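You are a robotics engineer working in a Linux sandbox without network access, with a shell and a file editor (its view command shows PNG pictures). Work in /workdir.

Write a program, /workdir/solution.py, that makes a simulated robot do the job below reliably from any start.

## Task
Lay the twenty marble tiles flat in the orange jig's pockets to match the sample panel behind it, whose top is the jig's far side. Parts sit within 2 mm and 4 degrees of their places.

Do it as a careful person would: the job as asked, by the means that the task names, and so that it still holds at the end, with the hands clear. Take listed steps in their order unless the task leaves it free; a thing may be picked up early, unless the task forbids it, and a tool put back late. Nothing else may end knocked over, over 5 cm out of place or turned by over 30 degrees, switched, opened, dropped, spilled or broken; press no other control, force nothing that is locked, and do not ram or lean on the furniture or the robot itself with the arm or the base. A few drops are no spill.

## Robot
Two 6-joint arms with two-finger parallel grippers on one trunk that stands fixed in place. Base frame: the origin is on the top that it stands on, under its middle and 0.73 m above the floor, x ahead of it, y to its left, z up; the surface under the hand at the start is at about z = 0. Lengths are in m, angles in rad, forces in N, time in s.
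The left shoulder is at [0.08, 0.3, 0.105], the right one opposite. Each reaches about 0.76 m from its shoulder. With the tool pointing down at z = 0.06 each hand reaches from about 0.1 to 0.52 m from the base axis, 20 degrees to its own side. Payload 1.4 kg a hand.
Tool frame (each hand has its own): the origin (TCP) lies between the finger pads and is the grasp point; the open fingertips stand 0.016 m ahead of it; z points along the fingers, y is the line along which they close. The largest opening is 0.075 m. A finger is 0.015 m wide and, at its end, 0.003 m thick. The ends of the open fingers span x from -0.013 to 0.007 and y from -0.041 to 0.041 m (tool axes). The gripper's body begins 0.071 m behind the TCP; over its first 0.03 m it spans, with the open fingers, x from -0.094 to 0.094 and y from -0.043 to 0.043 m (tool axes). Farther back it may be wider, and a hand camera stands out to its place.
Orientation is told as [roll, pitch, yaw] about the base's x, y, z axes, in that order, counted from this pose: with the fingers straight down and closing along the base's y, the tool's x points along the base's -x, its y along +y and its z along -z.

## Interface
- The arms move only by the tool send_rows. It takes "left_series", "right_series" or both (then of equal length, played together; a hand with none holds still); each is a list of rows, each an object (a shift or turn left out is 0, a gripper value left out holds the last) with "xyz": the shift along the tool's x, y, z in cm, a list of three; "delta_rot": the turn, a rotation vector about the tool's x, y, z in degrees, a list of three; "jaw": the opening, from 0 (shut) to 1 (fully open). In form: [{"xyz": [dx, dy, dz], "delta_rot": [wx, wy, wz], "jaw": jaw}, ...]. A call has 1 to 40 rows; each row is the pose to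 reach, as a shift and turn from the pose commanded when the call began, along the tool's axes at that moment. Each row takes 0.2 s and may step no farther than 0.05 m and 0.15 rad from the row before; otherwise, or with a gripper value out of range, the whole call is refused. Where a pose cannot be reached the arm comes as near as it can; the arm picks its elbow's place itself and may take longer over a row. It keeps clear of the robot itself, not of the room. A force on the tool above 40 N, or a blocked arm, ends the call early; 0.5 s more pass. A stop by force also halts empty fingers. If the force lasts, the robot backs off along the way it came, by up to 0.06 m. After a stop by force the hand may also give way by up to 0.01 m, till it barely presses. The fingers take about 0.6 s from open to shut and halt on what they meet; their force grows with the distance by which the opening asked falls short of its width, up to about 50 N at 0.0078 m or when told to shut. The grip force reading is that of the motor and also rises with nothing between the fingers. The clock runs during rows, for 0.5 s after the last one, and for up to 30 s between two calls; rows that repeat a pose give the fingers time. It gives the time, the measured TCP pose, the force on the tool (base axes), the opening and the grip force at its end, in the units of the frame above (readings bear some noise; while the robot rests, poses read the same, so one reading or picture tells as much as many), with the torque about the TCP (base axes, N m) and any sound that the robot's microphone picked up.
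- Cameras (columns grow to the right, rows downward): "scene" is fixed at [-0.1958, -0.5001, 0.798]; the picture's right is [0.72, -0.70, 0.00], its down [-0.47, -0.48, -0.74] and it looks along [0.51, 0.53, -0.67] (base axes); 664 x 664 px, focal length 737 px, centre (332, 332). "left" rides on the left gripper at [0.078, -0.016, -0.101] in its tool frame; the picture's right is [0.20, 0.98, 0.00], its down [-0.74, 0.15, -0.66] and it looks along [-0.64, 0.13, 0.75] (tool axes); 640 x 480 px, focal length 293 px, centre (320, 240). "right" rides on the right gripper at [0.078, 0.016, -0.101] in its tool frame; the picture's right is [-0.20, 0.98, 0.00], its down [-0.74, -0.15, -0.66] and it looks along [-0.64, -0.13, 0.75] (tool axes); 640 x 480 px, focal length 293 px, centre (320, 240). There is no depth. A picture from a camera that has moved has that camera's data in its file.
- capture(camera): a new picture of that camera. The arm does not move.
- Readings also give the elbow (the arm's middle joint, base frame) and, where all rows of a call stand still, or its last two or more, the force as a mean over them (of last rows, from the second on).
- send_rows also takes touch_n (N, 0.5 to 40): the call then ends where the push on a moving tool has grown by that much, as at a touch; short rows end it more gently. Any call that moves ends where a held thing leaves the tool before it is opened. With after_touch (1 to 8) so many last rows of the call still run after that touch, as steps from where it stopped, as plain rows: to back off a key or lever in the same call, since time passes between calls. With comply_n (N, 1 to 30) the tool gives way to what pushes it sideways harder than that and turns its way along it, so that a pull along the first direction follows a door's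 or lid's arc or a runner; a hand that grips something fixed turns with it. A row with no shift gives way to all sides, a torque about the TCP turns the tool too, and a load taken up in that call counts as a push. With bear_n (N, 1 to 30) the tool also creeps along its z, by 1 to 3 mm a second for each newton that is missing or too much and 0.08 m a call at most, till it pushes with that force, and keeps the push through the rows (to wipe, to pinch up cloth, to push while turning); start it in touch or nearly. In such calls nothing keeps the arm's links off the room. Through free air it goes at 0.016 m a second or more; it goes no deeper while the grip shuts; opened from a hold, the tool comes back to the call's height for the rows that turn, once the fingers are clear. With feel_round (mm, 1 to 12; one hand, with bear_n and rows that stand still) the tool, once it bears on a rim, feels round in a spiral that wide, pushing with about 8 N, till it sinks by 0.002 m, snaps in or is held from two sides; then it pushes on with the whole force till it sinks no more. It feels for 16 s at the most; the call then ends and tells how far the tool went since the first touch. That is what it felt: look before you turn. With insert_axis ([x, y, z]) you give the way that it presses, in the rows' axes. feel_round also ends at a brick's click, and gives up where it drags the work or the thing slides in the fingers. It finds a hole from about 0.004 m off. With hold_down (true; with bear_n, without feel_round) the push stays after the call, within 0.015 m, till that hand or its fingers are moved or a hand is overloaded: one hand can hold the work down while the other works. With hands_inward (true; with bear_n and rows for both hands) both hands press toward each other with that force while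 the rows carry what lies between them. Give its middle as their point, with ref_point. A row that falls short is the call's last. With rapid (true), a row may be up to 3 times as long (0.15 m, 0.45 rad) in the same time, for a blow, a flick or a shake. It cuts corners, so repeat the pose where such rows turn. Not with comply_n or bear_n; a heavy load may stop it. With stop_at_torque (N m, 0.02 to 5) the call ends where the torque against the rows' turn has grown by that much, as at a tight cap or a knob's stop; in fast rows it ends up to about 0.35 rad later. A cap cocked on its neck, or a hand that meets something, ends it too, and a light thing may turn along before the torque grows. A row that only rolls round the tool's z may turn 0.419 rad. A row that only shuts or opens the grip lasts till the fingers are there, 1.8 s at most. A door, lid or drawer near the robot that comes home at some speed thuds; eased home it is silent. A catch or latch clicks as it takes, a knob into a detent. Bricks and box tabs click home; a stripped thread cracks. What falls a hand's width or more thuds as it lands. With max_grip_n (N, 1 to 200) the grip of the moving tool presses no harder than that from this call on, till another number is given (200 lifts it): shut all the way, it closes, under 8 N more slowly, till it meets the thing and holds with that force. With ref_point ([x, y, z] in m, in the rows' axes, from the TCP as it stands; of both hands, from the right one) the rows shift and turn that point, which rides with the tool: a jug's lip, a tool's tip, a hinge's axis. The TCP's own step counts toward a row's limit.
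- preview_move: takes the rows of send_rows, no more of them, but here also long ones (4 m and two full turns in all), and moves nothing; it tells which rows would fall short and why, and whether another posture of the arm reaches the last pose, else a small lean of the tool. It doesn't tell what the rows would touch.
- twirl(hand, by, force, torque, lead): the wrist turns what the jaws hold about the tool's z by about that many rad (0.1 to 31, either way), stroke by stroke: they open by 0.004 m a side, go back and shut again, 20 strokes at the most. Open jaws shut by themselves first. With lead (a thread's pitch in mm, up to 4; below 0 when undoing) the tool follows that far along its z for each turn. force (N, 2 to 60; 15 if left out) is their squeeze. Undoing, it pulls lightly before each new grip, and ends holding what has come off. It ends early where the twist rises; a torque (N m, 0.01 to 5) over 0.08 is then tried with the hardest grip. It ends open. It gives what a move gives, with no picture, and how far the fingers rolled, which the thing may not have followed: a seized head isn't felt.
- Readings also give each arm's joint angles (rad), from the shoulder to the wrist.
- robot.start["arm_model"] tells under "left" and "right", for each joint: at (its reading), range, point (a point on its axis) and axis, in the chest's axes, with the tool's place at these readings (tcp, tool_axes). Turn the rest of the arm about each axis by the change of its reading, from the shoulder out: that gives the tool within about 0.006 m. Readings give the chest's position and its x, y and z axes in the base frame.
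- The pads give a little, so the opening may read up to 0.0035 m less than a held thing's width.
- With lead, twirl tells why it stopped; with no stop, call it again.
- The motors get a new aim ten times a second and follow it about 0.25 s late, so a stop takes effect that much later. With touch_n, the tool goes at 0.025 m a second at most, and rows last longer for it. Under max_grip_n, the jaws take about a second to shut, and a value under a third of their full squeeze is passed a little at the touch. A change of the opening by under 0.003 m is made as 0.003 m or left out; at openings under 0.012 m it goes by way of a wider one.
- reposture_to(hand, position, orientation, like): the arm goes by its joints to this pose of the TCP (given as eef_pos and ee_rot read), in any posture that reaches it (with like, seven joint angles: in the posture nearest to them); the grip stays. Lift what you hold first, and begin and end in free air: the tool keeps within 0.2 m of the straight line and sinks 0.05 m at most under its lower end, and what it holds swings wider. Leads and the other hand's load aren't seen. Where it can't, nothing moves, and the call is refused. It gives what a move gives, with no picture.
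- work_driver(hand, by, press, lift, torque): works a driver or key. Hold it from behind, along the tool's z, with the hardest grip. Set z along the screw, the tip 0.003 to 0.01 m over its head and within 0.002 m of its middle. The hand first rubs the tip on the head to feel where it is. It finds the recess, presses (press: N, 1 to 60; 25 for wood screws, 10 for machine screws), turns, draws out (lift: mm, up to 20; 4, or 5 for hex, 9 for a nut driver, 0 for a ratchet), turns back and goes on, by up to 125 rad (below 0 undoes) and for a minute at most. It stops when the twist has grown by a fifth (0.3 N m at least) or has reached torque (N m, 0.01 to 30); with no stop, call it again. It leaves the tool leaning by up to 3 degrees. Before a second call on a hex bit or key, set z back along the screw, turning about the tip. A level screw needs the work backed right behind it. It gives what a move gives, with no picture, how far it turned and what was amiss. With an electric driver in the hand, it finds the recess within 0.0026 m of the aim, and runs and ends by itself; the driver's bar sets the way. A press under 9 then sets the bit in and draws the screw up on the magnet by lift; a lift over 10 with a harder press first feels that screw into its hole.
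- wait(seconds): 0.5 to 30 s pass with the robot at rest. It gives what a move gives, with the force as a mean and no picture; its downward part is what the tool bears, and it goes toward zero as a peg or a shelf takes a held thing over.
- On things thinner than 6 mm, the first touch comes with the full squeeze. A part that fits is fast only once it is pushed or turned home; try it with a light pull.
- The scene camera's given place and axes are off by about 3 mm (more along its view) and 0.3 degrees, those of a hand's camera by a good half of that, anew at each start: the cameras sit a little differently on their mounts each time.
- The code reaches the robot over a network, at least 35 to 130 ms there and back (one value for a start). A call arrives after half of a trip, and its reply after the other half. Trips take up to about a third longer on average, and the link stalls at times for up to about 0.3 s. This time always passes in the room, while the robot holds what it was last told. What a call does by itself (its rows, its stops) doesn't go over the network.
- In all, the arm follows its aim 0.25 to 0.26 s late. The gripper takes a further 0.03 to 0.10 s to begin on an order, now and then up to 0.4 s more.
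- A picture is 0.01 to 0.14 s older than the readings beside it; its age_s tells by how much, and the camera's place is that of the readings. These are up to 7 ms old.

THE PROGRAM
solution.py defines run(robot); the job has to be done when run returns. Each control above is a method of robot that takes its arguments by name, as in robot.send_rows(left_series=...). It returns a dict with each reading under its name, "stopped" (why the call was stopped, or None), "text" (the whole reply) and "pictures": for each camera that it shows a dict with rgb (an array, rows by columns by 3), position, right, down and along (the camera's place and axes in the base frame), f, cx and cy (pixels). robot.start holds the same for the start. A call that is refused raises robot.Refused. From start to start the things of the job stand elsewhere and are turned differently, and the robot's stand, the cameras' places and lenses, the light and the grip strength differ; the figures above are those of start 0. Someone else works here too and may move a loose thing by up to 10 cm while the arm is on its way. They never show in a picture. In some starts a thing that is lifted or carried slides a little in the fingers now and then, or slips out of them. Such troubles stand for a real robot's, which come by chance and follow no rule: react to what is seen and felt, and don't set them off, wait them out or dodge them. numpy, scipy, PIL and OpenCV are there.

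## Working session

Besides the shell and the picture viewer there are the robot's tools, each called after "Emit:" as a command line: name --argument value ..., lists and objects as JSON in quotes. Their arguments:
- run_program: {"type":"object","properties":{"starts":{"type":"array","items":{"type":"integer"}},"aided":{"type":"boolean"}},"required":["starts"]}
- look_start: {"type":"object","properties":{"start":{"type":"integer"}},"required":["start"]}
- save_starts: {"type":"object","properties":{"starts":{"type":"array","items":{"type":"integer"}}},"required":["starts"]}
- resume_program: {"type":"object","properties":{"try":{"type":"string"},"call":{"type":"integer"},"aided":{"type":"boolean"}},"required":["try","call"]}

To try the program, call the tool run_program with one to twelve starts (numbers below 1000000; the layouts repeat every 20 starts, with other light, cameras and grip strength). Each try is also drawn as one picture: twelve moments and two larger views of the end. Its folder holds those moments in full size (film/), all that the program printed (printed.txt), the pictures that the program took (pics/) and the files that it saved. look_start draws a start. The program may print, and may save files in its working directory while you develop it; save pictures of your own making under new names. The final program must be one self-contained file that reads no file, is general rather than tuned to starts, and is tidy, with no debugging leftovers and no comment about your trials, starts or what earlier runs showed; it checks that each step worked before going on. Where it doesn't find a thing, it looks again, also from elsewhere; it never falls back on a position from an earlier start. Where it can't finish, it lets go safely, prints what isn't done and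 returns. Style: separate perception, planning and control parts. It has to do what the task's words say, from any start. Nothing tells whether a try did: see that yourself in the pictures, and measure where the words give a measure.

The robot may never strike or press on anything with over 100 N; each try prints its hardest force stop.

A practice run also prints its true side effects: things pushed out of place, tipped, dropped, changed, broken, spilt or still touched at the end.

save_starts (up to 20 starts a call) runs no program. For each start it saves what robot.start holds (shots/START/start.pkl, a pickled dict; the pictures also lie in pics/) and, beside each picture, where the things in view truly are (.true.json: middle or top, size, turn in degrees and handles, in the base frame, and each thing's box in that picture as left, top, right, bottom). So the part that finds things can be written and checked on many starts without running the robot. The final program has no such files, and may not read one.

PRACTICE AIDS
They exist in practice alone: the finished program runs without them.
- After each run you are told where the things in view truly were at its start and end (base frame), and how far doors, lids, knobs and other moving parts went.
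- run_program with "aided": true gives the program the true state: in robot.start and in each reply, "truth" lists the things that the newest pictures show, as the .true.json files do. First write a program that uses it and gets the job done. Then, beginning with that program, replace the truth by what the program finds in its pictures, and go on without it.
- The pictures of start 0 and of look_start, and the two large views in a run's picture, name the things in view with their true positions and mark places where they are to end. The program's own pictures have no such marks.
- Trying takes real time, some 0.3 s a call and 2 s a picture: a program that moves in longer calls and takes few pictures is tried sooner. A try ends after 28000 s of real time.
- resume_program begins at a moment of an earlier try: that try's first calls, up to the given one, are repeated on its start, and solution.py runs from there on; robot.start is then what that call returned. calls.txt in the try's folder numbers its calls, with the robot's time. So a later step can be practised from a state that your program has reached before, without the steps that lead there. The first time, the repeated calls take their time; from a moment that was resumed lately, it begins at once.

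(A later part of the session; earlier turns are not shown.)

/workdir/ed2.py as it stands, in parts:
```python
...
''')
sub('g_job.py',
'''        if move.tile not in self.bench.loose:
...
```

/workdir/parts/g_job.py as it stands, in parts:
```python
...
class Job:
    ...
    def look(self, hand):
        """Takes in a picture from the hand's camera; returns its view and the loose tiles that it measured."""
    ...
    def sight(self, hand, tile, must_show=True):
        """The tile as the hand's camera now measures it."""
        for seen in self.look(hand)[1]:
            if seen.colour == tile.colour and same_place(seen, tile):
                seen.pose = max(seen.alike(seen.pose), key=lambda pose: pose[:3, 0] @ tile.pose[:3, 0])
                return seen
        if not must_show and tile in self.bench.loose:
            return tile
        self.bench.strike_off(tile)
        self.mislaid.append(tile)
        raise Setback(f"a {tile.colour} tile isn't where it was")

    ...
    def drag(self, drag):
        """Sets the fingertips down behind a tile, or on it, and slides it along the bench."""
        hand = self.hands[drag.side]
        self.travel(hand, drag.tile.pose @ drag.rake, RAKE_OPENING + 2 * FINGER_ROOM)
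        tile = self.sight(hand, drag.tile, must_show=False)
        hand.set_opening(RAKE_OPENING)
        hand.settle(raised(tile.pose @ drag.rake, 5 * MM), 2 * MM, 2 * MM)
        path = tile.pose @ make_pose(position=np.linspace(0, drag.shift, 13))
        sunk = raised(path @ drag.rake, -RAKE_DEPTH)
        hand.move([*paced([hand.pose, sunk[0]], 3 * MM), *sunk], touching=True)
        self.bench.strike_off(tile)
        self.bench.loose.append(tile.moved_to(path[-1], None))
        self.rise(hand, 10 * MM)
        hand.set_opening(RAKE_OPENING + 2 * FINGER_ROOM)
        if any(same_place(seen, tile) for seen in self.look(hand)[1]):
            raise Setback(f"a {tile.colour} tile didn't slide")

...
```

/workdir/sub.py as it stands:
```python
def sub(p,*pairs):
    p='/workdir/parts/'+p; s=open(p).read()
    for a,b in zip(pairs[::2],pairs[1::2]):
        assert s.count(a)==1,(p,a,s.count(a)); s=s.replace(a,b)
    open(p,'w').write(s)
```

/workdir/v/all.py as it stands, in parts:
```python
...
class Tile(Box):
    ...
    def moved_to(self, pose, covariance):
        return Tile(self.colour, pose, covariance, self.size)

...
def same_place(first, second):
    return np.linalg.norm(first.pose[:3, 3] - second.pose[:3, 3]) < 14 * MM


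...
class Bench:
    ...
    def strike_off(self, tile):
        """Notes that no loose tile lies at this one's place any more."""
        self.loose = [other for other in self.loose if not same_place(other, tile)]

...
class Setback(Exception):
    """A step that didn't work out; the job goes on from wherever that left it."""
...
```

```bash
cd /workdir; cat > /tmp/e.py <<'E'
from sub import sub
sub('g_job.py','''        self.bench.strike_off(tile)
        self.bench.loose.append(tile.moved_to(path[-1], None))
''','''        shifted = tile.moved_to(path[-1], None)
        self.bench.strike_off(tile)
        self.bench.loose.append(shifted)
''','''        if any(same_place(seen, tile) for seen in self.look(hand)[1]):
            raise Setback(f"a {tile.colour} tile didn't slide")''','''        if not any(same_place(seen, shifted) for seen in self.look(hand)[1]):
            raise Setback(f"a {tile.colour} tile isn't where it was to slide")''')
E
python /tmp/e.py; (timeout 560 python t19.py 0 1 2 3 4 5 6 7 8 9 > /tmp/a.txt &  timeout 560 python t19.py 10 11 12 13 14 15 16 17 18 19 > /tmp/b.txt; wait); cat /tmp/a.txt /tmp/b.txt | cut -c1-260
```

```text
0 scene 15 2.6 known 19 laid 19 l l l l l l l l5 l5 l5 l5 r r r r r10 r5 l20 l15! [60, 60] left [] park [30, -70] 16
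1 scene 16 2.7 known 19 laid 19 l l l l l5 l l l5 r r r r r r r r5 r10 l15 r20 [60, 60] left [] park [0, -70] 16
2 scene 17 2.9 known 18 laid 18 l l l l l l l l l l l5 l10 l10 r5 r10 r5 l15 [L35] l [60, 60] left [] park [50, -70] 27
3 scene 14 2.4 known 18 laid 18 l l l l l l l l l l5 l l5 r r r r5 r10 r10 [60] left [] park [30, -70] 15
4 scene 18 3.0 known 19 laid 19 l l l l l l l l l l l5 l l5 r5 r15 r15 l15 r20 [L30!] l [60, 60, 60, 60] left [] park [50, -70] 27
5 scene 18 3.1 known 20 laid 20 l l l l l l5 l5 l10 l10 r r r r r r r r5 r5 r10 r20 [60, 60, 60] left [] park [0, -70] 18
6 scene 13 2.2 known 18 laid 18 l l l l l l l l l5 r r r r10 r5 r5 l10! [R30!] r5 [L40!] l [60, 60, 60, 60, 60] left [] park [30, -70] 30
7 scene 17 2.6 known 20 laid 20 l l l l l l l l l l l l l r r r r r r5! [L35!] l [60, 60, 60, 60] left [] park [40, -70] 28
8 scene 14 2.3 known 18 laid 18 l l l l l l5 l5 l l5 r r r r r5 r5 r5 r20 l20! [60, 60] left [] park [10, -70] 14
9 scene 15 2.9 known 19 laid 19 l l l l l l l l5 l5 r r r r r r r5 r5 l10 l15 [60, 60] left [] park [10, -70] 17
10 scene 19 3.3 known 20 laid 20 l l l l l l l l l l l l l5 l l10 l5 l10 l20 l20! [L30] l [60, 60] left [] park [70, -70] 28
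11 scene 20 3.1 known 20 laid 20 l l l l l l l l l l l l l l l5 l5 l l10 l15 r10 [60, 60, 60, 60] left [] park [70, -70] 18
12 scene 19 3.0 known 19 laid 19 l l l l l l l l l5 l l l l10 l10 r r5 r10 r10 l20! [60, 60, 60] left [] park [50, -70] 17
13 scene 14 2.4 known 19 laid 19 l l l l l l l l l5 r r r r r r5 r5 r10 r10! l15 [60] left [] park [20, -70] 17
14 scene 14 2.7 known 18 laid 18 l l l l l l l5 r r r r r r r15 r15 l15 l20 r20 [60, 60, 60] left [] park [0, -70] 15
15 scene 17 3.0 known 19 laid 19 l l l l l l l l l5 l10 l5 r r r r r5 r r5 r [60] left [] park [30, -70] 17
16 scene 13 2.2 known 18 laid 18 l l l l l l l l l5 l l r r r r r5 r10 [L35!] l [60] left [] park [30, -70] 25
17 scene 17 4.1 known 19 laid 19 l l l l l l l5 l5 l10 r r r r r5 r r l5 r20 [R25] r [60, 60, 60] left [] park [10, -70] 22
18 scene 18 3.1 known 20 laid 20 l l l l l l l l l l l l5 l10 r r r r r5 r10 r20 [60] left [] park [30, -70] 19
19 scene 17 3.4 known 19 laid 19 l l l l l l l l l5 l l5 l l5 r5 r5 r10 r15 l20 [L40!] l [60, 60] left [] park [50, -70] 28
```

```bash
cd /workdir; cat parts/[a-z]_*.py > solution.py; python -c "import solution"
```

```text
(no output)
```

Emit:
run_program --starts '[56,76,96,47,44,66]'

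```text
start 56: the program ran to its end; ended at 1156 s after 716 calls; force stops 0; side effects: none; picture: runs/023_start56/film.png
truly, at the start (base frame, m): white marble tile middle [0.144, -0.053, 0.008], turned -100.0 degrees; white marble tile middle [0.36, -0.244, 0.008], turned -100.0 degrees; green marble tile middle [0.306, 0.333, 0.008], turned -104.0 degrees; green marble tile middle [0.206, -0.135, 0.008], turned -72.0 degrees; red marble square middle [0.388, 0.423, 0.008], turned 77.0 degrees; white marble tile middle [0.249, 0.258, 0.008], turned -89.0 degrees; yellow marble square middle [0.676, -0.118, 0.008], turned -75.0 degrees; green marble tile middle [0.384, 0.357, 0.008], turned -88.0 degrees; white marble tile middle [0.285, -0.283, 0.008], turned -92.0 degrees; green marble tile middle [0.154, 0.316, 0.008], turned -65.0 degrees; green marble tile middle [0.348, 0.236, 0.008], turned -99.0 degrees; green marble tile middle [0.378, -0.138, 0.008], turned -89.0 degrees; white marble tile middle [0.323, -0.135, 0.008], turned -105.0 degrees; white marble tile middle [0.494, -0.157, 0.008], turned -37.0 degrees; yellow marble square middle [0.273, 0.431, 0.008], turned 175.0 degrees; green marble tile middle [0.196, 0.162, 0.008], turned -114.0 degrees
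truly, at the end (base frame, m): white marble tile middle [0.363, 0.111, 0.016], turned -90.0 degrees; white marble tile middle [0.333, -0.01, 0.016], turned -90.0 degrees; green marble tile middle [0.318, 0.125, 0.016], turned -180.0 degrees; green marble tile middle [0.377, -0.026, 0.016], turned 180.0 degrees; red marble square middle [0.303, 0.005, 0.016], turned -1.0 degrees; white marble tile middle [0.408, 0.125, 0.016], turned -180.0 degrees; yellow marble square middle [0.393, 0.005, 0.016], turned -90.0 degrees; green marble tile middle [0.333, 0.081, 0.016], turned -90.0 degrees; white marble tile middle [0.288, -0.025, 0.016], turned 0.0 degrees; green marble tile middle [0.272, 0.11, 0.016], turned -90.0 degrees; green marble tile middle [0.363, 0.019, 0.016], turned 90.0 degrees; green marble tile middle [0.423, -0.01, 0.016], turned -90.0 degrees; white marble tile middle [0.273, 0.02, 0.016], turned -90.0 degrees; white marble tile middle [0.318, 0.035, 0.016], turned 0.0 degrees; yellow marble square middle [0.303, 0.095, 0.016], turned 179.0 degrees; green marble tile middle [0.288, 0.066, 0.016], turned 180.0 degrees
ok inn [0.0, 0.0, 0.0, 0.0, 0.0, 0.0] jig 689/0.99 meas 0 loose 1 
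[658 1052s]      doubt 13:+0.2
[667 1060s]    look inn [0.0, 0.0, 0.0, 0.0, 0.0, 0.0] jig 689/0.99 meas 0 loose 1 
[667 1060s]      doubt 13:+0.2
[674 1077s]    look inn [0.3, 0.7, 1.6, 0.1, 0.1, 0.1] jig 683/0.91 meas 0 loose 0 held 1.00/0.70 [1.0, 0.4, 0.9, -0.2, 1.4, -0.0]
[674 1077s]      doubt 13:+0.2
[679 1084s] PUT yellow [27, 27, 15] [0.381, -0.112, 0.008] yaw 0 tilt 0
[679 1084s] PICK right yellow [27, 27, 15] [0.381, -0.112, 0.008] yaw 0 tilt 0 w 27 tilt 5 rim True pocket 9
[681 1086s]    look inn [-0.5, 0.1, -0.6, -0.0, -0.4, -0.1] jig 348/0.97 meas 1 loose 1 
[681 1086s]      doubt 13:+0.2
[685 1090s]    look inn [-0.1, -0.1, 0.3, -0.1, -0.1, -0.1] jig 323/0.97 meas 1 loose 1 
[685 1090s]      doubt 13:+0.2
[687 1095s] LAY 9
[689 1097s]    look inn [-0.7, -0.7, -1.0, 0.3, -0.1, 0.1] jig 788/0.95 meas 0 loose 0 held 0.98/0.73 [-0.8, -0.0, 0.5, 0.1, 2.2, 0.0]
[689 1097s]      doubt 13:+0.2
[696 1103s]    look inn [0.4, -0.3, -0.1, -0.0, -0.0, 0.0] jig 879/0.96 meas 0 loose 0 held 0.94/0.45 [-0.2, -0.3, 0.0, 0.2, 2.0, -0.1]
[696 1103s]      doubt 13:+0.2
[700 1106s]    look inn [0.2, -0.2, 0.2, -0.0, -0.0, -0.0] jig 905/0.96 meas 0 loose 0 held 0.88/0.43 [-0.3, -0.1, 0.1, 0.1, 2.0, -0.2]
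[700 1106s]      doubt 13:+0.2
[700 1106s]   ease from [-0.4, -0.5, 10.1, 0.1, 0.1, -0.2]
[701 1111s]   eased True [0.1, -0.3, 0.7, 0.1, -0.0, -0.0]
[705 1114s]    look inn [-0.1, -0.4, -0.5, 0.1, -0.1, -0.1] jig 877/0.98 meas 0 loose 0 
[705 1114s]      doubt 13:+0.2 9:+0.3
[705 1114s]   laid 20 seating 0.3 [-0.4, 0.0, 0.0, 0.0, 0.0, 0.0]
[705 1114s] INSPECT
[707 1119s]    look inn [1.5, 0.7, 0.4, -0.2, 0.3, -0.0] jig 884/0.99 meas 0 loose 0 
[707 1119s]      doubt 4:+0.9 12:+0.9 5:-0.7 0:+2.3 10:-1.2 8:+0.9 3:+0.3 11:+1.8 14:+2.2 19:+0.7 18:+1.2 7:+0.2 16:+1.3 6:+0.5 15:+0.1 17:+0.2 2:-2.0 13:+0.5 9:+0.9
[709 1126s]    look inn [-0.8, -0.0, -1.2, -0.1, -0.3, -0.0] jig 926/0.99 meas 0 loose 0 
[709 1126s]      doubt 4:+0.9 5:+2.3 10:+0.4 17:+0.1
[711 1133s]    look inn [1.0, -0.0, -0.4, 0.0, 0.2, -0.0] jig 953/0.96 meas 0 loose 0 
[711 1133s]      doubt 4:+1.6 10:-0.1
[713 1141s]    look inn [-0.0, -0.1, -1.0, -0.3, -0.1, 0.0] jig 984/0.99 meas 0 loose 0 
[713 1141s]      doubt 4:+1.5
[715 1148s]    look inn [-0.2, -0.5, -0.9, 0.0, 0.0, -0.0] jig 953/0.97 meas 0 loose 0 
[715 1148s]   inspected 9 7 6 6 4 7 5 8 6 6 5 7 6 6 6 6 12 8 7 5
All twenty tiles lie in their pockets.
[716 1156s] END cpu 167

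start 76: the program ran to its end; ended at 1036 s after 652 calls; force stops 0; side effects: none; picture: runs/023_start76/film.png
truly, at the start (base frame, m): white marble tile middle [0.144, -0.053, 0.008], turned -100.0 degrees; white marble tile middle [0.36, -0.244, 0.008], turned -100.0 degrees; green marble tile middle [0.306, 0.333, 0.008], turned -104.0 degrees; red marble square middle [0.388, 0.423, 0.008], turned 77.0 degrees; white marble tile middle [0.249, 0.258, 0.008], turned -89.0 degrees; yellow marble square middle [0.676, -0.118, 0.008], turned -75.0 degrees; green marble tile middle [0.384, 0.357, 0.008], turned -88.0 degrees; white marble tile middle [0.285, -0.283, 0.008], turned -92.0 degrees; green marble tile middle [0.348, 0.236, 0.008], turned -99.0 degrees; green marble tile middle [0.378, -0.138, 0.008], turned -89.0 degrees; white marble tile middle [0.323, -0.135, 0.008], turned -105.0 degrees; white marble tile middle [0.494, -0.157, 0.008], turned -37.0 degrees; yellow marble square middle [0.273, 0.431, 0.008], turned 175.0 degrees; green marble tile middle [0.196, 0.162, 0.008], turned -114.0 degrees; red marble square middle [0.493, 0.183, 0.008], turned -36.0 degrees; white marble tile middle [0.479, -0.071, 0.008], turned -111.0 degrees
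truly, at the end (base frame, m): white marble tile middle [0.273, 0.02, 0.016], turned -90.0 degrees; white marble tile middle [0.333, -0.01, 0.016], turned -90.0 degrees; green marble tile middle [0.288, 0.065, 0.016], turned -180.0 degrees; green marble tile middle [0.363, 0.019, 0.016], turned 90.0 degrees; red marble square middle [0.303, 0.005, 0.016], turned 0.0 degrees; white marble tile middle [0.363, 0.111, 0.016], turned 90.0 degrees; yellow marble square middle [0.393, 0.005, 0.016], turned -90.0 degrees; green marble tile middle [0.318, 0.126, 0.016], turned 180.0 degrees; white marble tile middle [0.287, -0.025, 0.016], turned -180.0 degrees; green marble tile middle [0.423, -0.01, 0.016], turned -90.0 degrees; green marble tile middle [0.334, 0.081, 0.016], turned 90.0 degrees; green marble tile middle [0.377, -0.025, 0.016], turned -180.0 degrees; white marble tile middle [0.318, 0.035, 0.016], turned -179.0 degrees; white marble tile middle [0.378, 0.065, 0.016], turned 0.0 degrees; yellow marble square middle [0.303, 0.095, 0.016], turned 90.0 degrees; green marble tile middle [0.272, 0.11, 0.016], turned 90.0 degrees
5, 0.3]
[603 929s]   eased True [-0.2, -0.7, 1.9, -0.3, -0.4, 0.1]
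[607 933s]    look inn [0.4, 0.0, -0.3, 0.1, 0.0, 0.0] jig 774/0.95 meas 0 loose 0 
[607 933s]      doubt 6:-0.3
[607 933s]   laid 19 seating -0.3 [0.0, -1.1, 2.6, -4.9, 0.0, 0.0]
[609 940s]    look inn [1.0, -0.3, -0.2, -0.1, 0.3, 0.0] jig 594/0.98 meas 0 loose 0 
[609 940s] SEARCH []
[611 946s]    look inn [0.0, 0.0, 0.0, 0.0, -0.0, -0.0] jig 618/0.94 meas 0 loose 0 
[613 950s]    look inn [-0.2, -0.0, -0.2, 0.0, 0.1, -0.0] jig 5/1.00 meas 0 loose 0 
[615 956s]    look inn [0.0, 0.0, 0.0, 0.0, 0.0, 0.0] jig 0/0.00 meas 0 loose 0 
[618 963s]    look inn [0.0, 0.0, 0.0, 0.0, 0.0, 0.0] jig 0/0.00 meas 0 loose 0 
[620 969s]    look inn [0.0, 0.0, 0.0, 0.0, 0.0, 0.0] jig 0/0.00 meas 0 loose 0 
[623 979s]    look inn [-0.2, 0.1, -1.2, -0.1, -0.1, 0.0] jig 0/0.00 meas 1 loose 1 
[623 979s] PICK left yellow [27, 27, 15] [0.263, 0.43, 0.008] yaw 85 tilt 0 w 27 tilt 0 rim True pocket 14
[625 983s]    look inn [0.1, 0.0, -1.1, -0.0, -0.0, -0.0] jig 0/0.00 meas 1 loose 1 
[628 986s]    look inn [0.1, -0.0, 0.8, 0.0, 0.1, 0.0] jig 0/0.00 meas 1 loose 1 
[631 991s] LAY 14
[633 995s]    look inn [0.4, -0.7, -0.3, -0.0, -0.0, 0.0] jig 626/0.97 meas 0 loose 0 held 0.91/0.61 [-0.4, -0.2, 0.4, 1.8, 0.1, 0.5]
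[638 999s]    look inn [-0.2, 0.1, 0.1, -0.0, -0.1, -0.0] jig 647/0.96 meas 0 loose 0 held 0.84/0.54 [-0.2, 0.0, 0.8, -0.6, -0.1, 0.1]
[640 1000s]    look inn [-0.0, 0.1, -0.3, -0.0, 0.0, 0.1] jig 640/0.95 meas 0 loose 0 held 0.83/0.67 [-0.5, -0.2, 0.6, -0.8, -0.0, 0.2]
[640 1000s]   ease from [0.0, 0.4, 6.6, -0.2, 0.2, 0.1]
[641 1005s]   eased True [-0.4, -0.4, -0.2, 0.1, 0.3, 0.2]
[645 1009s]    look inn [-0.3, -0.5, -0.4, -0.0, -0.1, -0.0] jig 814/0.98 meas 0 loose 0 
[645 1009s]      doubt 14:+1.4
[645 1009s]   laid 20 seating 1.4 [0.0, -0.4, 0.0, 0.0, 0.0, 0.0]
[645 1009s] INSPECT
[647 1013s]    look inn [0.4, 1.4, -0.2, -0.3, 0.2, 0.1] jig 972/0.98 meas 0 loose 0 
[647 1013s]      doubt 13:-0.0 4:+0.7 18:+0.5 11:+1.5 5:+1.0 0:+0.2 3:+1.9 8:-0.6 10:+0.2 12:+1.0 19:+0.3 7:+0.7 15:+0.1 17:-0.1 16:+1.1 2:-1.6 1:-0.2 9:+1.2 6:+1.8 14:-1.4
[649 1024s]    look inn [-0.9, 0.7, 0.2, -0.2, -0.3, -0.2] jig 944/0.99 meas 0 loose 0 
[649 1024s]      doubt 4:+0.5 10:+2.1 17:-0.2 2:+2.2 1:+2.2 14:-0.5
[651 1030s]    look inn [0.7, -1.3, -0.4, 0.0, -0.1, 0.1] jig 990/0.98 meas 0 loose 0 
[651 1030s]   inspected 5 5 7 5 3 8 7 9 7 8 6 6 9 5 5 9 9 6 6 6
All twenty tiles lie in their pockets.
[652 1036s] END cpu 149

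start 96: the program ran to its end; ended at 1472 s after 852 calls; force stops 0; side effects: none; picture: runs/023_start96/film.png
truly, at the start (base frame, m): white marble tile middle [0.144, -0.053, 0.008], turned -100.0 degrees; white marble tile middle [0.36, -0.244, 0.008], turned -100.0 degrees; green marble tile middle [0.306, 0.333, 0.008], turned -104.0 degrees; green marble tile middle [0.206, -0.135, 0.008], turned -72.0 degrees; red marble square middle [0.388, 0.423, 0.008], turned 77.0 degrees; white marble tile middle [0.249, 0.258, 0.008], turned -89.0 degrees; green marble tile middle [0.384, 0.357, 0.008], turned -88.0 degrees; white marble tile middle [0.285, -0.283, 0.008], turned -92.0 degrees; green marble tile middle [0.154, 0.316, 0.008], turned -65.0 degrees; green marble tile middle [0.348, 0.236, 0.008], turned -99.0 degrees; green marble tile middle [0.378, -0.138, 0.008], turned -89.0 degrees; white marble tile middle [0.323, -0.135, 0.008], turned -105.0 degrees; white marble tile middle [0.494, -0.157, 0.008], turned -37.0 degrees; yellow marble square middle [0.273, 0.431, 0.008], turned 175.0 degrees; green marble tile middle [0.196, 0.162, 0.008], turned -114.0 degrees; red marble square middle [0.493, 0.183, 0.008], turned -36.0 degrees
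truly, at the end (base frame, m): white marble tile middle [0.424, 0.08, 0.016], turned -90.0 degrees; white marble tile middle [0.333, -0.01, 0.016], turned -90.0 degrees; green marble tile middle [0.318, 0.125, 0.016], turned 180.0 degrees; green marble tile middle [0.363, 0.02, 0.016], turned 90.0 degrees; red marble square middle [0.393, 0.096, 0.016], turned 0.0 degrees; white marble tile middle [0.363, 0.111, 0.016], turned 90.0 degrees; yellow marble square middle [0.393, 0.005, 0.016], turned -90.0 degrees; green marble tile middle [0.334, 0.08, 0.016], turned -90.0 degrees; white marble tile middle [0.288, -0.025, 0.016], turned -180.0 degrees; green marble tile middle [0.273, 0.11, 0.016], turned -90.0 degrees; green marble tile middle [0.424, -0.011, 0.016], turned -90.0 degrees; green marble tile middle [0.378, -0.026, 0.016], turned -180.0 degrees; white marble tile middle [0.272, 0.021, 0.016], turned -90.0 degrees; white marble tile middle [0.318, 0.035, 0.016], turned 0.0 degrees; yellow marble square middle [0.303, 0.095, 0.016], turned 90.0 degrees; green marble tile middle [0.288, 0.064, 0.016], turned -180.0 degrees
2, 0.008] yaw 0 tilt 0
[799 1370s] PICK right yellow [27, 27, 15] [0.382, -0.112, 0.008] yaw 0 tilt 0 w 27 tilt 5 rim True pocket 9
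[801 1372s]    look inn [-0.8, -0.7, -0.3, 0.1, -0.2, 0.1] jig 365/0.97 meas 1 loose 1 
[804 1376s]    look inn [0.4, 0.4, 0.2, -0.1, 0.0, -0.0] jig 316/0.97 meas 1 loose 1 
[809 1381s]    look inn [-0.1, 0.2, 0.0, -0.1, -0.0, -0.0] jig 314/0.96 meas 1 loose 1 
[815 1389s] LAY 9
[817 1390s]    look inn [-0.6, -0.8, -0.0, 0.2, 0.1, 0.1] jig 853/0.98 meas 0 loose 0 held 0.98/0.73 [0.6, -0.1, 2.0, -0.0, 1.3, 0.2]
[820 1393s]    look inn [0.4, 0.0, -0.3, -0.1, 0.1, -0.0] jig 935/0.96 meas 0 loose 0 held 1.00/0.75 [1.6, -0.1, 1.2, 0.0, 0.8, 0.0]
[822 1395s]    look inn [-0.1, -0.3, -0.2, 0.0, -0.1, 0.0] jig 934/0.97 meas 0 loose 0 held 0.96/0.78 [1.2, -0.1, 1.6, -0.0, 1.0, 0.0]
[822 1395s]   ease from [-0.0, -0.2, 7.8, -0.2, 0.0, -0.1]
[825 1405s]   eased False [0.9, 2.8, 4.6, 0.9, -0.4, 0.1]
[828 1406s]    look inn [0.4, -0.0, 0.4, 0.0, 0.1, -0.1] jig 930/0.96 meas 0 loose 0 held 1.00/0.74 [0.9, -0.1, 1.9, -0.1, 1.2, -0.0]
[828 1406s]   ease from [0.4, 0.4, 9.3, 0.1, 0.1, -0.1]
[831 1416s]   eased False [1.2, 2.2, 5.1, 0.7, -0.2, 0.2]
[836 1420s]    look inn [-0.1, -0.2, -0.5, 0.1, -0.1, 0.0] jig 934/0.98 meas 0 loose 0 held 0.96/0.70 [1.2, 0.0, 1.6, -0.1, 1.1, -0.0]
[836 1420s]   ease from [0.5, 0.1, 7.9, -0.3, -0.4, 0.1]
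[837 1424s]   eased True [0.4, 0.0, -0.7, -0.1, -0.6, 0.1]
[841 1429s]    look inn [-0.1, 0.1, -0.0, -0.0, 0.0, -0.0] jig 969/0.97 meas 0 loose 0 
[841 1429s]      doubt 9:+1.4
[841 1429s]   laid 20 seating 1.4 [-0.4, 0.4, 0.0, 0.0, 0.0, 0.0]
[841 1429s] INSPECT
[843 1433s]    look inn [0.8, -0.5, -0.1, -0.1, 0.3, 0.0] jig 929/0.98 meas 0 loose 0 
[843 1433s]      doubt 12:+1.5 5:-0.2 10:-0.0 3:+0.1 8:+0.1 19:+0.6 11:+1.0 1:+0.9 4:+0.7 14:+0.7 7:+0.1 18:+1.1 17:+0.4 16:+1.3 15:-0.8 2:+0.9 6:+0.7 13:+1.0 9:+1.3
[845 1441s]    look inn [-0.1, 0.3, -0.1, -0.1, -0.2, -0.1] jig 973/0.97 meas 0 loose 0 
[845 1441s]      doubt 5:+1.4 10:+2.3 11:+2.3 4:+1.0 14:+1.3 17:+1.0
[847 1448s]    look inn [0.5, -0.4, 0.4, 0.1, 0.2, 0.0] jig 944/0.99 meas 0 loose 0 
[847 1448s]      doubt 4:+1.6 14:+2.3
[849 1457s]    look inn [-0.2, 0.6, -0.7, -0.3, 0.0, -0.1] jig 1014/0.99 meas 0 loose 0 
[849 1457s]      doubt 4:+2.4
[851 1464s]    look inn [0.1, -0.3, 0.7, 0.1, 0.1, 0.0] jig 927/0.96 meas 0 loose 0 
[851 1464s]   inspected 9 8 6 10 5 5 8 8 9 5 4 6 5 6 3 9 6 8 7 6
All twenty tiles lie in their pockets.
[852 1472s] END cpu 268

start 47: the program ran to its end; ended at 1087 s after 648 calls; force stops 0; side effects: none; picture: runs/023_start47/film.png
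truly, at the start (base frame, m): white marble tile middle [0.159, -0.072, 0.008], turned -104.0 degrees; white marble tile middle [0.3, -0.205, 0.008], turned -94.0 degrees; green marble tile middle [0.254, 0.401, 0.008], turned -106.0 degrees; green marble tile middle [0.245, -0.228, 0.008], turned -101.0 degrees; red marble square middle [0.146, 0.116, 0.008], turned -94.0 degrees; white marble tile middle [0.154, 0.285, 0.008], turned -67.0 degrees; yellow marble square middle [0.039, -0.162, 0.008], turned -45.0 degrees; green marble tile middle [0.328, 0.375, 0.008], turned -91.0 degrees; white marble tile middle [0.077, -0.078, 0.008], turned -71.0 degrees; green marble tile middle [0.204, 0.424, 0.008], turned -92.0 degrees; green marble tile middle [0.296, 0.297, 0.008], turned -90.0 degrees; green marble tile middle [0.331, -0.097, 0.008], turned -85.0 degrees; white marble tile middle [0.267, -0.082, 0.008], turned -95.0 degrees; white marble tile middle [0.445, -0.086, 0.008], turned -150.0 degrees; yellow marble square middle [0.413, 0.444, 0.008], turned -24.0 degrees; green marble tile middle [0.215, 0.289, 0.008], turned -81.0 degrees
truly, at the end (base frame, m): white marble tile middle [0.268, 0.086, 0.016], turned 0.0 degrees; white marble tile middle [0.237, 0.025, 0.016], turned 0.0 degrees; green marble tile middle [0.268, 0.175, 0.016], turned 180.0 degrees; green marble tile middle [0.374, 0.04, 0.016], turned -90.0 degrees; red marble square middle [0.253, 0.055, 0.016], turned -90.0 degrees; white marble tile middle [0.313, 0.161, 0.016], turned -90.0 degrees; yellow marble square middle [0.253, 0.145, 0.016], turned 90.0 degrees; green marble tile middle [0.284, 0.13, 0.016], turned 90.0 degrees; white marble tile middle [0.328, 0.115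, 0.016], turned -180.0 degrees; green marble tile middle [0.222, 0.16, 0.016], turned 90.0 degrees; green marble tile middle [0.313, 0.071, 0.016], turned 90.0 degrees; green marble tile middle [0.328, 0.025, 0.016], turned -180.0 degrees; white marble tile middle [0.374, 0.13, 0.016], turned -90.0 degrees; white marble tile middle [0.284, 0.039, 0.016], turned 90.0 degrees; yellow marble square middle [0.343, 0.055, 0.016], turned -91.0 degrees; green marble tile middle [0.237, 0.115, 0.016], turned 0.0 degrees
]    look inn [0.0, 0.3, 0.1, -0.1, -0.0, -0.1] jig 168/0.99 meas 1 loose 1 
[586 974s]      doubt 6:+2.1
[591 979s]    look inn [0.3, 0.2, -0.0, 0.0, -0.0, -0.0] jig 156/1.00 meas 1 loose 1 
[591 979s]      doubt 6:+2.1
[595 984s] LAY 3
[596 988s] SETBACK a white tile slipped out of the fingers
Setback: a white tile slipped out of the fingers
[597 990s] HUNT white [57, 27, 15] [0.318, 0.191, 0.046] yaw -109 tilt 0 0.075
[600 997s]    look inn [0.1, 0.0, -0.8, -0.1, 0.1, 0.1] jig 524/0.99 meas 1 loose 1 
[600 997s]   hunted True
[600 997s] PICK left white [57, 27, 15] [0.32, 0.206, 0.008] yaw 22 tilt 0 w 57 tilt 35 rim False pocket 3
[603 1007s]    look inn [1.0, -0.4, -0.0, -0.1, 0.2, -0.1] jig 679/0.99 meas 1 loose 1 
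[606 1011s]    look inn [0.8, 0.4, -0.1, -0.2, 0.1, -0.0] jig 662/0.98 meas 1 loose 1 
[614 1025s]    look inn [0.8, -0.2, -0.7, -0.1, 0.0, -0.2] jig 255/0.99 meas 0 loose 0 held 0.22/0.31 [0.5, -0.3, 0.5, -0.0, 0.1, 0.5]
[619 1032s] PUT white [57, 27, 15] [0.335, 0.257, 0.008] yaw 0 tilt 0
[619 1032s] PICK left white [57, 27, 15] [0.335, 0.257, 0.008] yaw 0 tilt 0 w 57 tilt 0 rim True pocket 3
[621 1035s]    look inn [-0.4, 0.9, -0.3, 0.0, 0.2, 0.0] jig 74/1.00 meas 1 loose 1 
[624 1038s]    look inn [-0.1, -0.8, 0.6, 0.0, -0.1, -0.0] jig 167/0.98 meas 1 loose 1 
[630 1045s] LAY 3
[632 1050s]    look inn [-0.1, 1.1, -0.8, -0.3, -0.1, -0.1] jig 832/0.97 meas 0 loose 0 held 0.94/0.64 [-0.4, -0.2, 0.5, -0.1, -0.4, 0.1]
[636 1053s]    look inn [0.2, -0.3, 0.0, -0.1, 0.0, -0.1] jig 919/0.97 meas 0 loose 0 held 0.94/0.61 [-0.3, -0.2, 0.4, -0.1, -0.2, 0.1]
[636 1053s]   ease from [0.5, -0.2, 9.0, -0.0, 0.0, -0.2]
[637 1058s]   eased True [0.0, -0.4, -0.5, -0.1, -0.0, -0.2]
[641 1061s]    look inn [0.1, 0.2, -0.1, 0.0, 0.0, 0.0] jig 976/0.96 meas 0 loose 0 
[641 1061s]   laid 20 seating 2.9 [-0.4, 0.4, 0.0, 0.0, 0.0, 0.0]
[641 1061s] INSPECT
[643 1066s]    look inn [-0.1, -0.3, 0.0, 0.0, -0.0, 0.1] jig 765/0.98 meas 0 loose 0 
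[643 1066s]      doubt 19:-0.1 4:+0.6 15:+0.3 0:+0.3 12:+0.6 5:+1.0 10:-1.7 8:+0.8 1:-0.2 11:+0.7 13:+0.5 2:+0.3 9:+1.3 7:-1.0 16:+0.8 17:-1.6 6:-0.3 14:+0.7 3:+2.2
[645 1074s]    look inn [-0.1, 0.1, 0.3, 0.0, -0.0, -0.0] jig 942/0.97 meas 0 loose 0 
[645 1074s]      doubt 19:+1.5 10:+0.2 11:+1.9 17:-0.3 6:+2.1
[647 1081s]    look inn [0.7, 0.1, -0.0, -0.0, 0.0, -0.0] jig 954/0.97 meas 0 loose 0 
[647 1081s]   inspected 9 6 5 11 6 5 7 7 7 6 5 4 6 9 6 11 5 4 5 6
All twenty tiles lie in their pockets.
[648 1087s] END cpu 174

start 44: the program ran to its end; ended at 1095 s after 654 calls; force stops 0; side effects: none; picture: runs/023_start44/film.png
truly, at the start (base frame, m): white marble tile middle [0.172, -0.027, 0.008], turned -88.0 degrees; white marble tile middle [0.367, -0.158, 0.008], turned -97.0 degrees; green marble tile middle [0.301, 0.457, 0.008], turned -101.0 degrees; green marble tile middle [0.299, -0.146, 0.008], turned -112.0 degrees; red marble square middle [0.486, 0.193, 0.008], turned 108.0 degrees; white marble tile middle [0.158, 0.266, 0.008], turned -92.0 degrees; yellow marble square middle [0.444, -0.147, 0.008], turned 90.0 degrees; green marble tile middle [0.355, 0.466, 0.008], turned -81.0 degrees; white marble tile middle [0.116, -0.104, 0.008], turned 153.0 degrees; green marble tile middle [0.232, 0.353, 0.008], turned -36.0 degrees; green marble tile middle [0.355, 0.379, 0.008], turned -90.0 degrees; green marble tile middle [0.373, -0.023, 0.008], turned -95.0 degrees; white marble tile middle [0.303, -0.01, 0.008], turned -4.0 degrees; white marble tile middle [0.503, -0.071, 0.008], turned -91.0 degrees; yellow marble square middle [0.499, 0.37, 0.008], turned -97.0 degrees; green marble tile middle [0.305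, 0.309, 0.008], turned -75.0 degrees
truly, at the end (base frame, m): white marble tile middle [0.317, 0.135, 0.016], turned 0.0 degrees; white marble tile middle [0.288, 0.074, 0.016], turned -180.0 degrees; green marble tile middle [0.318, 0.225, 0.016], turned 180.0 degrees; green marble tile middle [0.288, 0.165, 0.016], turned 0.0 degrees; red marble square middle [0.394, 0.195, 0.016], turned 90.0 degrees; white marble tile middle [0.363, 0.21, 0.016], turned 90.0 degrees; yellow marble square middle [0.393, 0.104, 0.016], turned -180.0 degrees; green marble tile middle [0.332, 0.18, 0.016], turned -90.0 degrees; white marble tile middle [0.273, 0.12, 0.016], turned 90.0 degrees; green marble tile middle [0.274, 0.21, 0.016], turned -90.0 degrees; green marble tile middle [0.408, 0.135, 0.016], turned 180.0 degrees; green marble tile middle [0.378, 0.074, 0.016], turned 0.0 degrees; white marble tile middle [0.423, 0.179, 0.016], turned -90.0 degrees; white marble tile middle [0.332, 0.09, 0.016], turned -90.0 degrees; yellow marble square middle [0.304, 0.196, 0.016], turned 180.0 degrees; green marble tile middle [0.363, 0.119, 0.016], turned -90.0 degrees
ff its place
[606 979s] DRAG right white [57, 27, 15] [0.144, 0.262, 0.008] yaw 88 tilt 0 [-0.   -0.06  0.  ] tilt 35 tip [ 6. 25.]
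[609 992s] SETBACK the right hand fell short
Setback: the right hand fell short
[609 992s] DRAG left white [57, 27, 15] [0.144, 0.262, 0.008] yaw 88 tilt 0 [-0.   -0.06  0.  ] tilt 25 tip [ 7. 24.]
[612 1006s]    look inn [0.1, -0.0, -1.1, 0.0, 0.0, 0.0] jig 0/0.00 meas 0 loose 1 
[618 1019s]    look inn [-0.3, -0.2, -0.1, 0.0, 0.1, 0.0] jig 96/0.99 meas 1 loose 1 
[618 1019s] SETBACK a white tile isn't where it was to slide
Setback: a white tile isn't where it was to slide
[618 1019s] PICK left white [57, 27, 15] [0.186, 0.26, 0.007] yaw 88 tilt 0 w 27 tilt 5 rim True pocket 3
[620 1024s]    look inn [1.1, 0.0, -1.3, -0.3, 0.2, 0.0] jig 258/1.00 meas 1 loose 1 
[623 1028s]    look inn [0.1, 0.5, -0.3, -0.2, -0.1, -0.0] jig 182/0.99 meas 1 loose 1 
[627 1034s] LAY 3
[629 1042s]    look inn [1.3, -0.8, 0.0, 0.1, -0.0, 0.0] jig 749/0.98 meas 0 loose 0 held 0.97/0.60 [0.3, -1.0, -1.9, 0.2, -0.1, 0.1]
[633 1045s]    look inn [-0.3, -0.1, 0.1, 0.1, 0.1, 0.0] jig 812/0.99 meas 0 loose 0 held 1.00/0.59 [0.2, -0.9, -2.0, 0.4, -0.1, -0.1]
[636 1048s]    look inn [-0.4, -0.4, -0.2, 0.0, -0.0, -0.0] jig 809/0.98 meas 0 loose 0 held 0.98/0.58 [0.3, -1.2, -1.6, 0.1, 0.0, 0.0]
[640 1051s]    look inn [0.1, -0.1, -0.1, -0.0, 0.1, 0.0] jig 874/0.98 meas 0 loose 0 held 0.98/0.56 [0.2, -0.9, -2.0, 0.5, -0.0, -0.0]
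[640 1051s]   ease from [-0.3, -0.1, 7.3, 0.4, -0.1, -0.0]
[641 1056s]   eased True [0.5, -1.2, 0.9, -0.1, -0.2, -0.3]
[645 1060s]    look inn [0.6, -0.1, -0.2, 0.1, 0.1, 0.0] jig 850/0.99 meas 0 loose 0 
[645 1060s]      doubt 3:+2.0
[645 1060s]   laid 20 seating 2.0 [-0.0, -0.4, 0.0, 0.0, 0.0, 0.0]
[645 1060s] INSPECT
[647 1063s]    look inn [-0.4, -0.4, -0.7, 0.0, -0.0, -0.0] jig 776/0.99 meas 0 loose 0 
[647 1063s]      doubt 4:+1.1 19:+1.0 13:+1.2 8:+0.4 1:+1.1 6:+1.2 10:-1.0 5:-0.8 14:+0.4 11:+1.9 0:+0.5 17:-1.7 7:+0.4 12:+0.6 16:+2.1 9:+1.5 2:+0.6 3:+1.7
[649 1070s]    look inn [0.4, 0.3, -0.4, -0.1, -0.0, 0.1] jig 960/0.98 meas 0 loose 0 
[649 1070s]      doubt 4:+2.5 13:+1.5 8:+2.1 10:+2.4 5:+1.7
[651 1078s]    look inn [0.0, -0.1, 0.5, -0.0, -0.2, -0.1] jig 967/0.97 meas 0 loose 0 
[651 1078s]      doubt 5:+1.7
[653 1086s]    look inn [1.1, -0.0, -0.9, 0.0, 0.3, 0.1] jig 979/0.96 meas 0 loose 0 
[653 1086s]   inspected 6 5 7 7 8 6 5 13 7 7 10 6 6 6 6 6 11 7 12 7
All twenty tiles lie in their pockets.
[654 1095s] END cpu 152

start 66: the program ran to its end; ended at 899 s after 558 calls; force stops 0; side effects: none; picture: runs/023_start66/film.png
truly, at the start (base frame, m): white marble tile middle [0.216, -0.086, 0.008], turned -62.0 degrees; white marble tile middle [0.364, -0.219, 0.008], turned -90.0 degrees; green marble tile middle [0.311, 0.315, 0.008], turned -98.0 degrees; green marble tile middle [0.308, -0.224, 0.008], turned -91.0 degrees; red marble square middle [0.679, 0.236, 0.008], turned -167.0 degrees; white marble tile middle [0.218, 0.18, 0.008], turned -115.0 degrees; yellow marble square middle [0.6, -0.125, 0.008], turned 164.0 degrees; green marble tile middle [0.369, 0.337, 0.008], turned -83.0 degrees; white marble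 tile middle [0.108, -0.167, 0.008], turned 132.0 degrees; green marble tile middle [0.192, 0.3, 0.008], turned -76.0 degrees; green marble tile middle [0.366, 0.262, 0.008], turned -85.0 degrees; green marble tile middle [0.363, -0.125, 0.008], turned -92.0 degrees; white marble tile middle [0.3, -0.122, 0.008], turned -112.0 degrees; white marble tile middle [0.514, -0.193, 0.008], turned -77.0 degrees; yellow marble square middle [0.495, 0.334, 0.008], turned 0.0 degrees; green marble tile middle [0.29, 0.221, 0.008], turned -93.0 degrees
truly, at the end (base frame, m): white marble tile middle [0.379, 0.065, 0.016], turned 0.0 degrees; white marble tile middle [0.288, -0.025, 0.016], turned -180.0 degrees; green marble tile middle [0.334, 0.081, 0.016], turned 90.0 degrees; green marble tile middle [0.379, -0.025, 0.016], turned 0.0 degrees; red marble square middle [0.393, 0.095, 0.016], turned 0.0 degrees; white marble tile middle [0.363, 0.11, 0.016], turned 90.0 degrees; yellow marble square middle [0.393, 0.004, 0.016], turned 90.0 degrees; green marble tile middle [0.408, 0.034, 0.016], turned 180.0 degrees; white marble tile middle [0.424, 0.08, 0.016], turned -90.0 degrees; green marble tile middle [0.273, 0.111, 0.016], turned -90.0 degrees; green marble tile middle [0.317, 0.125, 0.016], turned -180.0 degrees; green marble tile middle [0.362, 0.02, 0.016], turned -90.0 degrees; white marble tile middle [0.272, 0.021, 0.016], turned -90.0 degrees; white marble tile middle [0.333, -0.009, 0.016], turned -90.0 degrees; yellow marble square middle [0.303, 0.095, 0.016], turned -179.0 degrees; green marble tile middle [0.287, 0.064, 0.016], turned -180.0 degrees
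, 0.1, -0.1, -0.0, 0.1, -0.1] jig 402/0.89 meas 0 loose 0 held 1.00/0.75 [-1.4, 2.2, 0.5, 0.1, 0.2, -0.2]
[499 791s]      doubt 4:+0.9
[504 798s] PUT yellow [27, 27, 15] [0.394, -0.112, 0.008] yaw -160 tilt 0
[504 798s] PICK right yellow [27, 27, 15] [0.394, -0.112, 0.008] yaw -160 tilt 0 w 27 tilt 5 rim True pocket 9
[506 805s]    look inn [0.1, 0.1, 0.6, 0.2, -0.2, -0.0] jig 38/0.84 meas 1 loose 1 
[506 805s]      doubt 4:+0.9
[509 808s]    look inn [0.2, -0.2, 1.5, 0.1, 0.2, -0.0] jig 122/0.96 meas 1 loose 1 
[509 808s]      doubt 4:+0.9
[515 814s]    look inn [-0.0, 0.2, 0.3, 0.1, 0.1, -0.0] jig 121/0.93 meas 1 loose 1 
[515 814s]      doubt 4:+0.9
[519 819s] LAY 9
[521 826s]    look inn [-0.1, -0.5, -0.9, -0.2, 0.0, 0.1] jig 854/0.96 meas 0 loose 0 held 0.98/0.73 [-0.5, -1.2, 2.4, -2.5, -0.2, -0.0]
[521 826s]      doubt 4:+1.7
[529 832s]    look inn [-0.4, -0.4, 0.9, -0.0, -0.2, 0.0] jig 859/0.93 meas 0 loose 0 held 0.97/0.73 [-0.3, -0.5, 1.3, 1.2, -0.1, 0.0]
[536 838s]    look inn [-0.3, 0.3, -0.4, -0.0, 0.1, 0.1] jig 845/0.95 meas 0 loose 0 held 0.90/0.63 [-0.6, 0.8, 0.3, -1.1, -0.1, -0.1]
[538 839s]    look inn [0.2, 0.1, 0.1, -0.0, -0.1, -0.0] jig 836/0.94 meas 0 loose 0 held 0.84/0.62 [-0.2, 0.1, 1.1, -1.6, -0.1, -0.1]
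[538 839s]   ease from [1.2, -0.6, 10.0, -0.5, -0.2, -0.1]
[541 849s]   eased True [0.1, 0.6, 1.2, 0.6, 0.1, -0.0]
[545 853s]    look inn [0.5, 0.1, -0.1, -0.0, 0.1, 0.1] jig 925/0.97 meas 0 loose 0 
[545 853s]      doubt 9:-0.7
[545 853s]   laid 20 seating -0.7 [-0.4, 1.0, 2.6, 11.5, -0.1, 0.0]
[547 859s]    look inn [0.3, 1.1, -0.1, -0.2, -0.1, 0.1] jig 744/0.95 meas 0 loose 0 
[547 859s]      doubt 9:+1.3
[549 865s]    look inn [0.3, -0.6, -0.3, -0.1, 0.1, 0.1] jig 966/0.97 meas 0 loose 0 
[549 865s] INSPECT
[551 872s]    look inn [0.7, -0.2, 0.3, 0.1, 0.0, -0.1] jig 932/0.98 meas 0 loose 0 
[551 872s]      doubt 10:-1.3 12:+0.8 3:-1.0 2:-1.3 11:+2.2 14:-0.1 19:+0.6 5:-0.2 6:+0.3 18:+1.9 17:-0.4 7:+0.3 15:+0.5 8:-0.4 16:+1.5 13:+0.5 1:+1.2 4:+1.3 9:+0.5
[553 880s]    look inn [-0.9, -0.5, -0.8, -0.1, -0.3, -0.1] jig 937/0.99 meas 0 loose 0 
[553 880s]      doubt 10:+2.0 14:+1.0 5:+0.4 17:+2.4 13:+1.5 4:+2.4
[555 886s]    look inn [0.6, -0.5, -0.1, 0.2, 0.3, 0.1] jig 920/0.96 meas 0 loose 0 
[555 886s]      doubt 13:+2.4
[557 891s]    look inn [1.4, -1.0, 0.5, 0.2, 0.1, -0.0] jig 484/0.99 meas 0 loose 0 
[557 891s]   inspected 8 8 6 7 3 6 9 5 7 6 6 8 5 4 6 8 10 8 10 6
All twenty tiles lie in their pockets.
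[558 898s] END cpu 134
```

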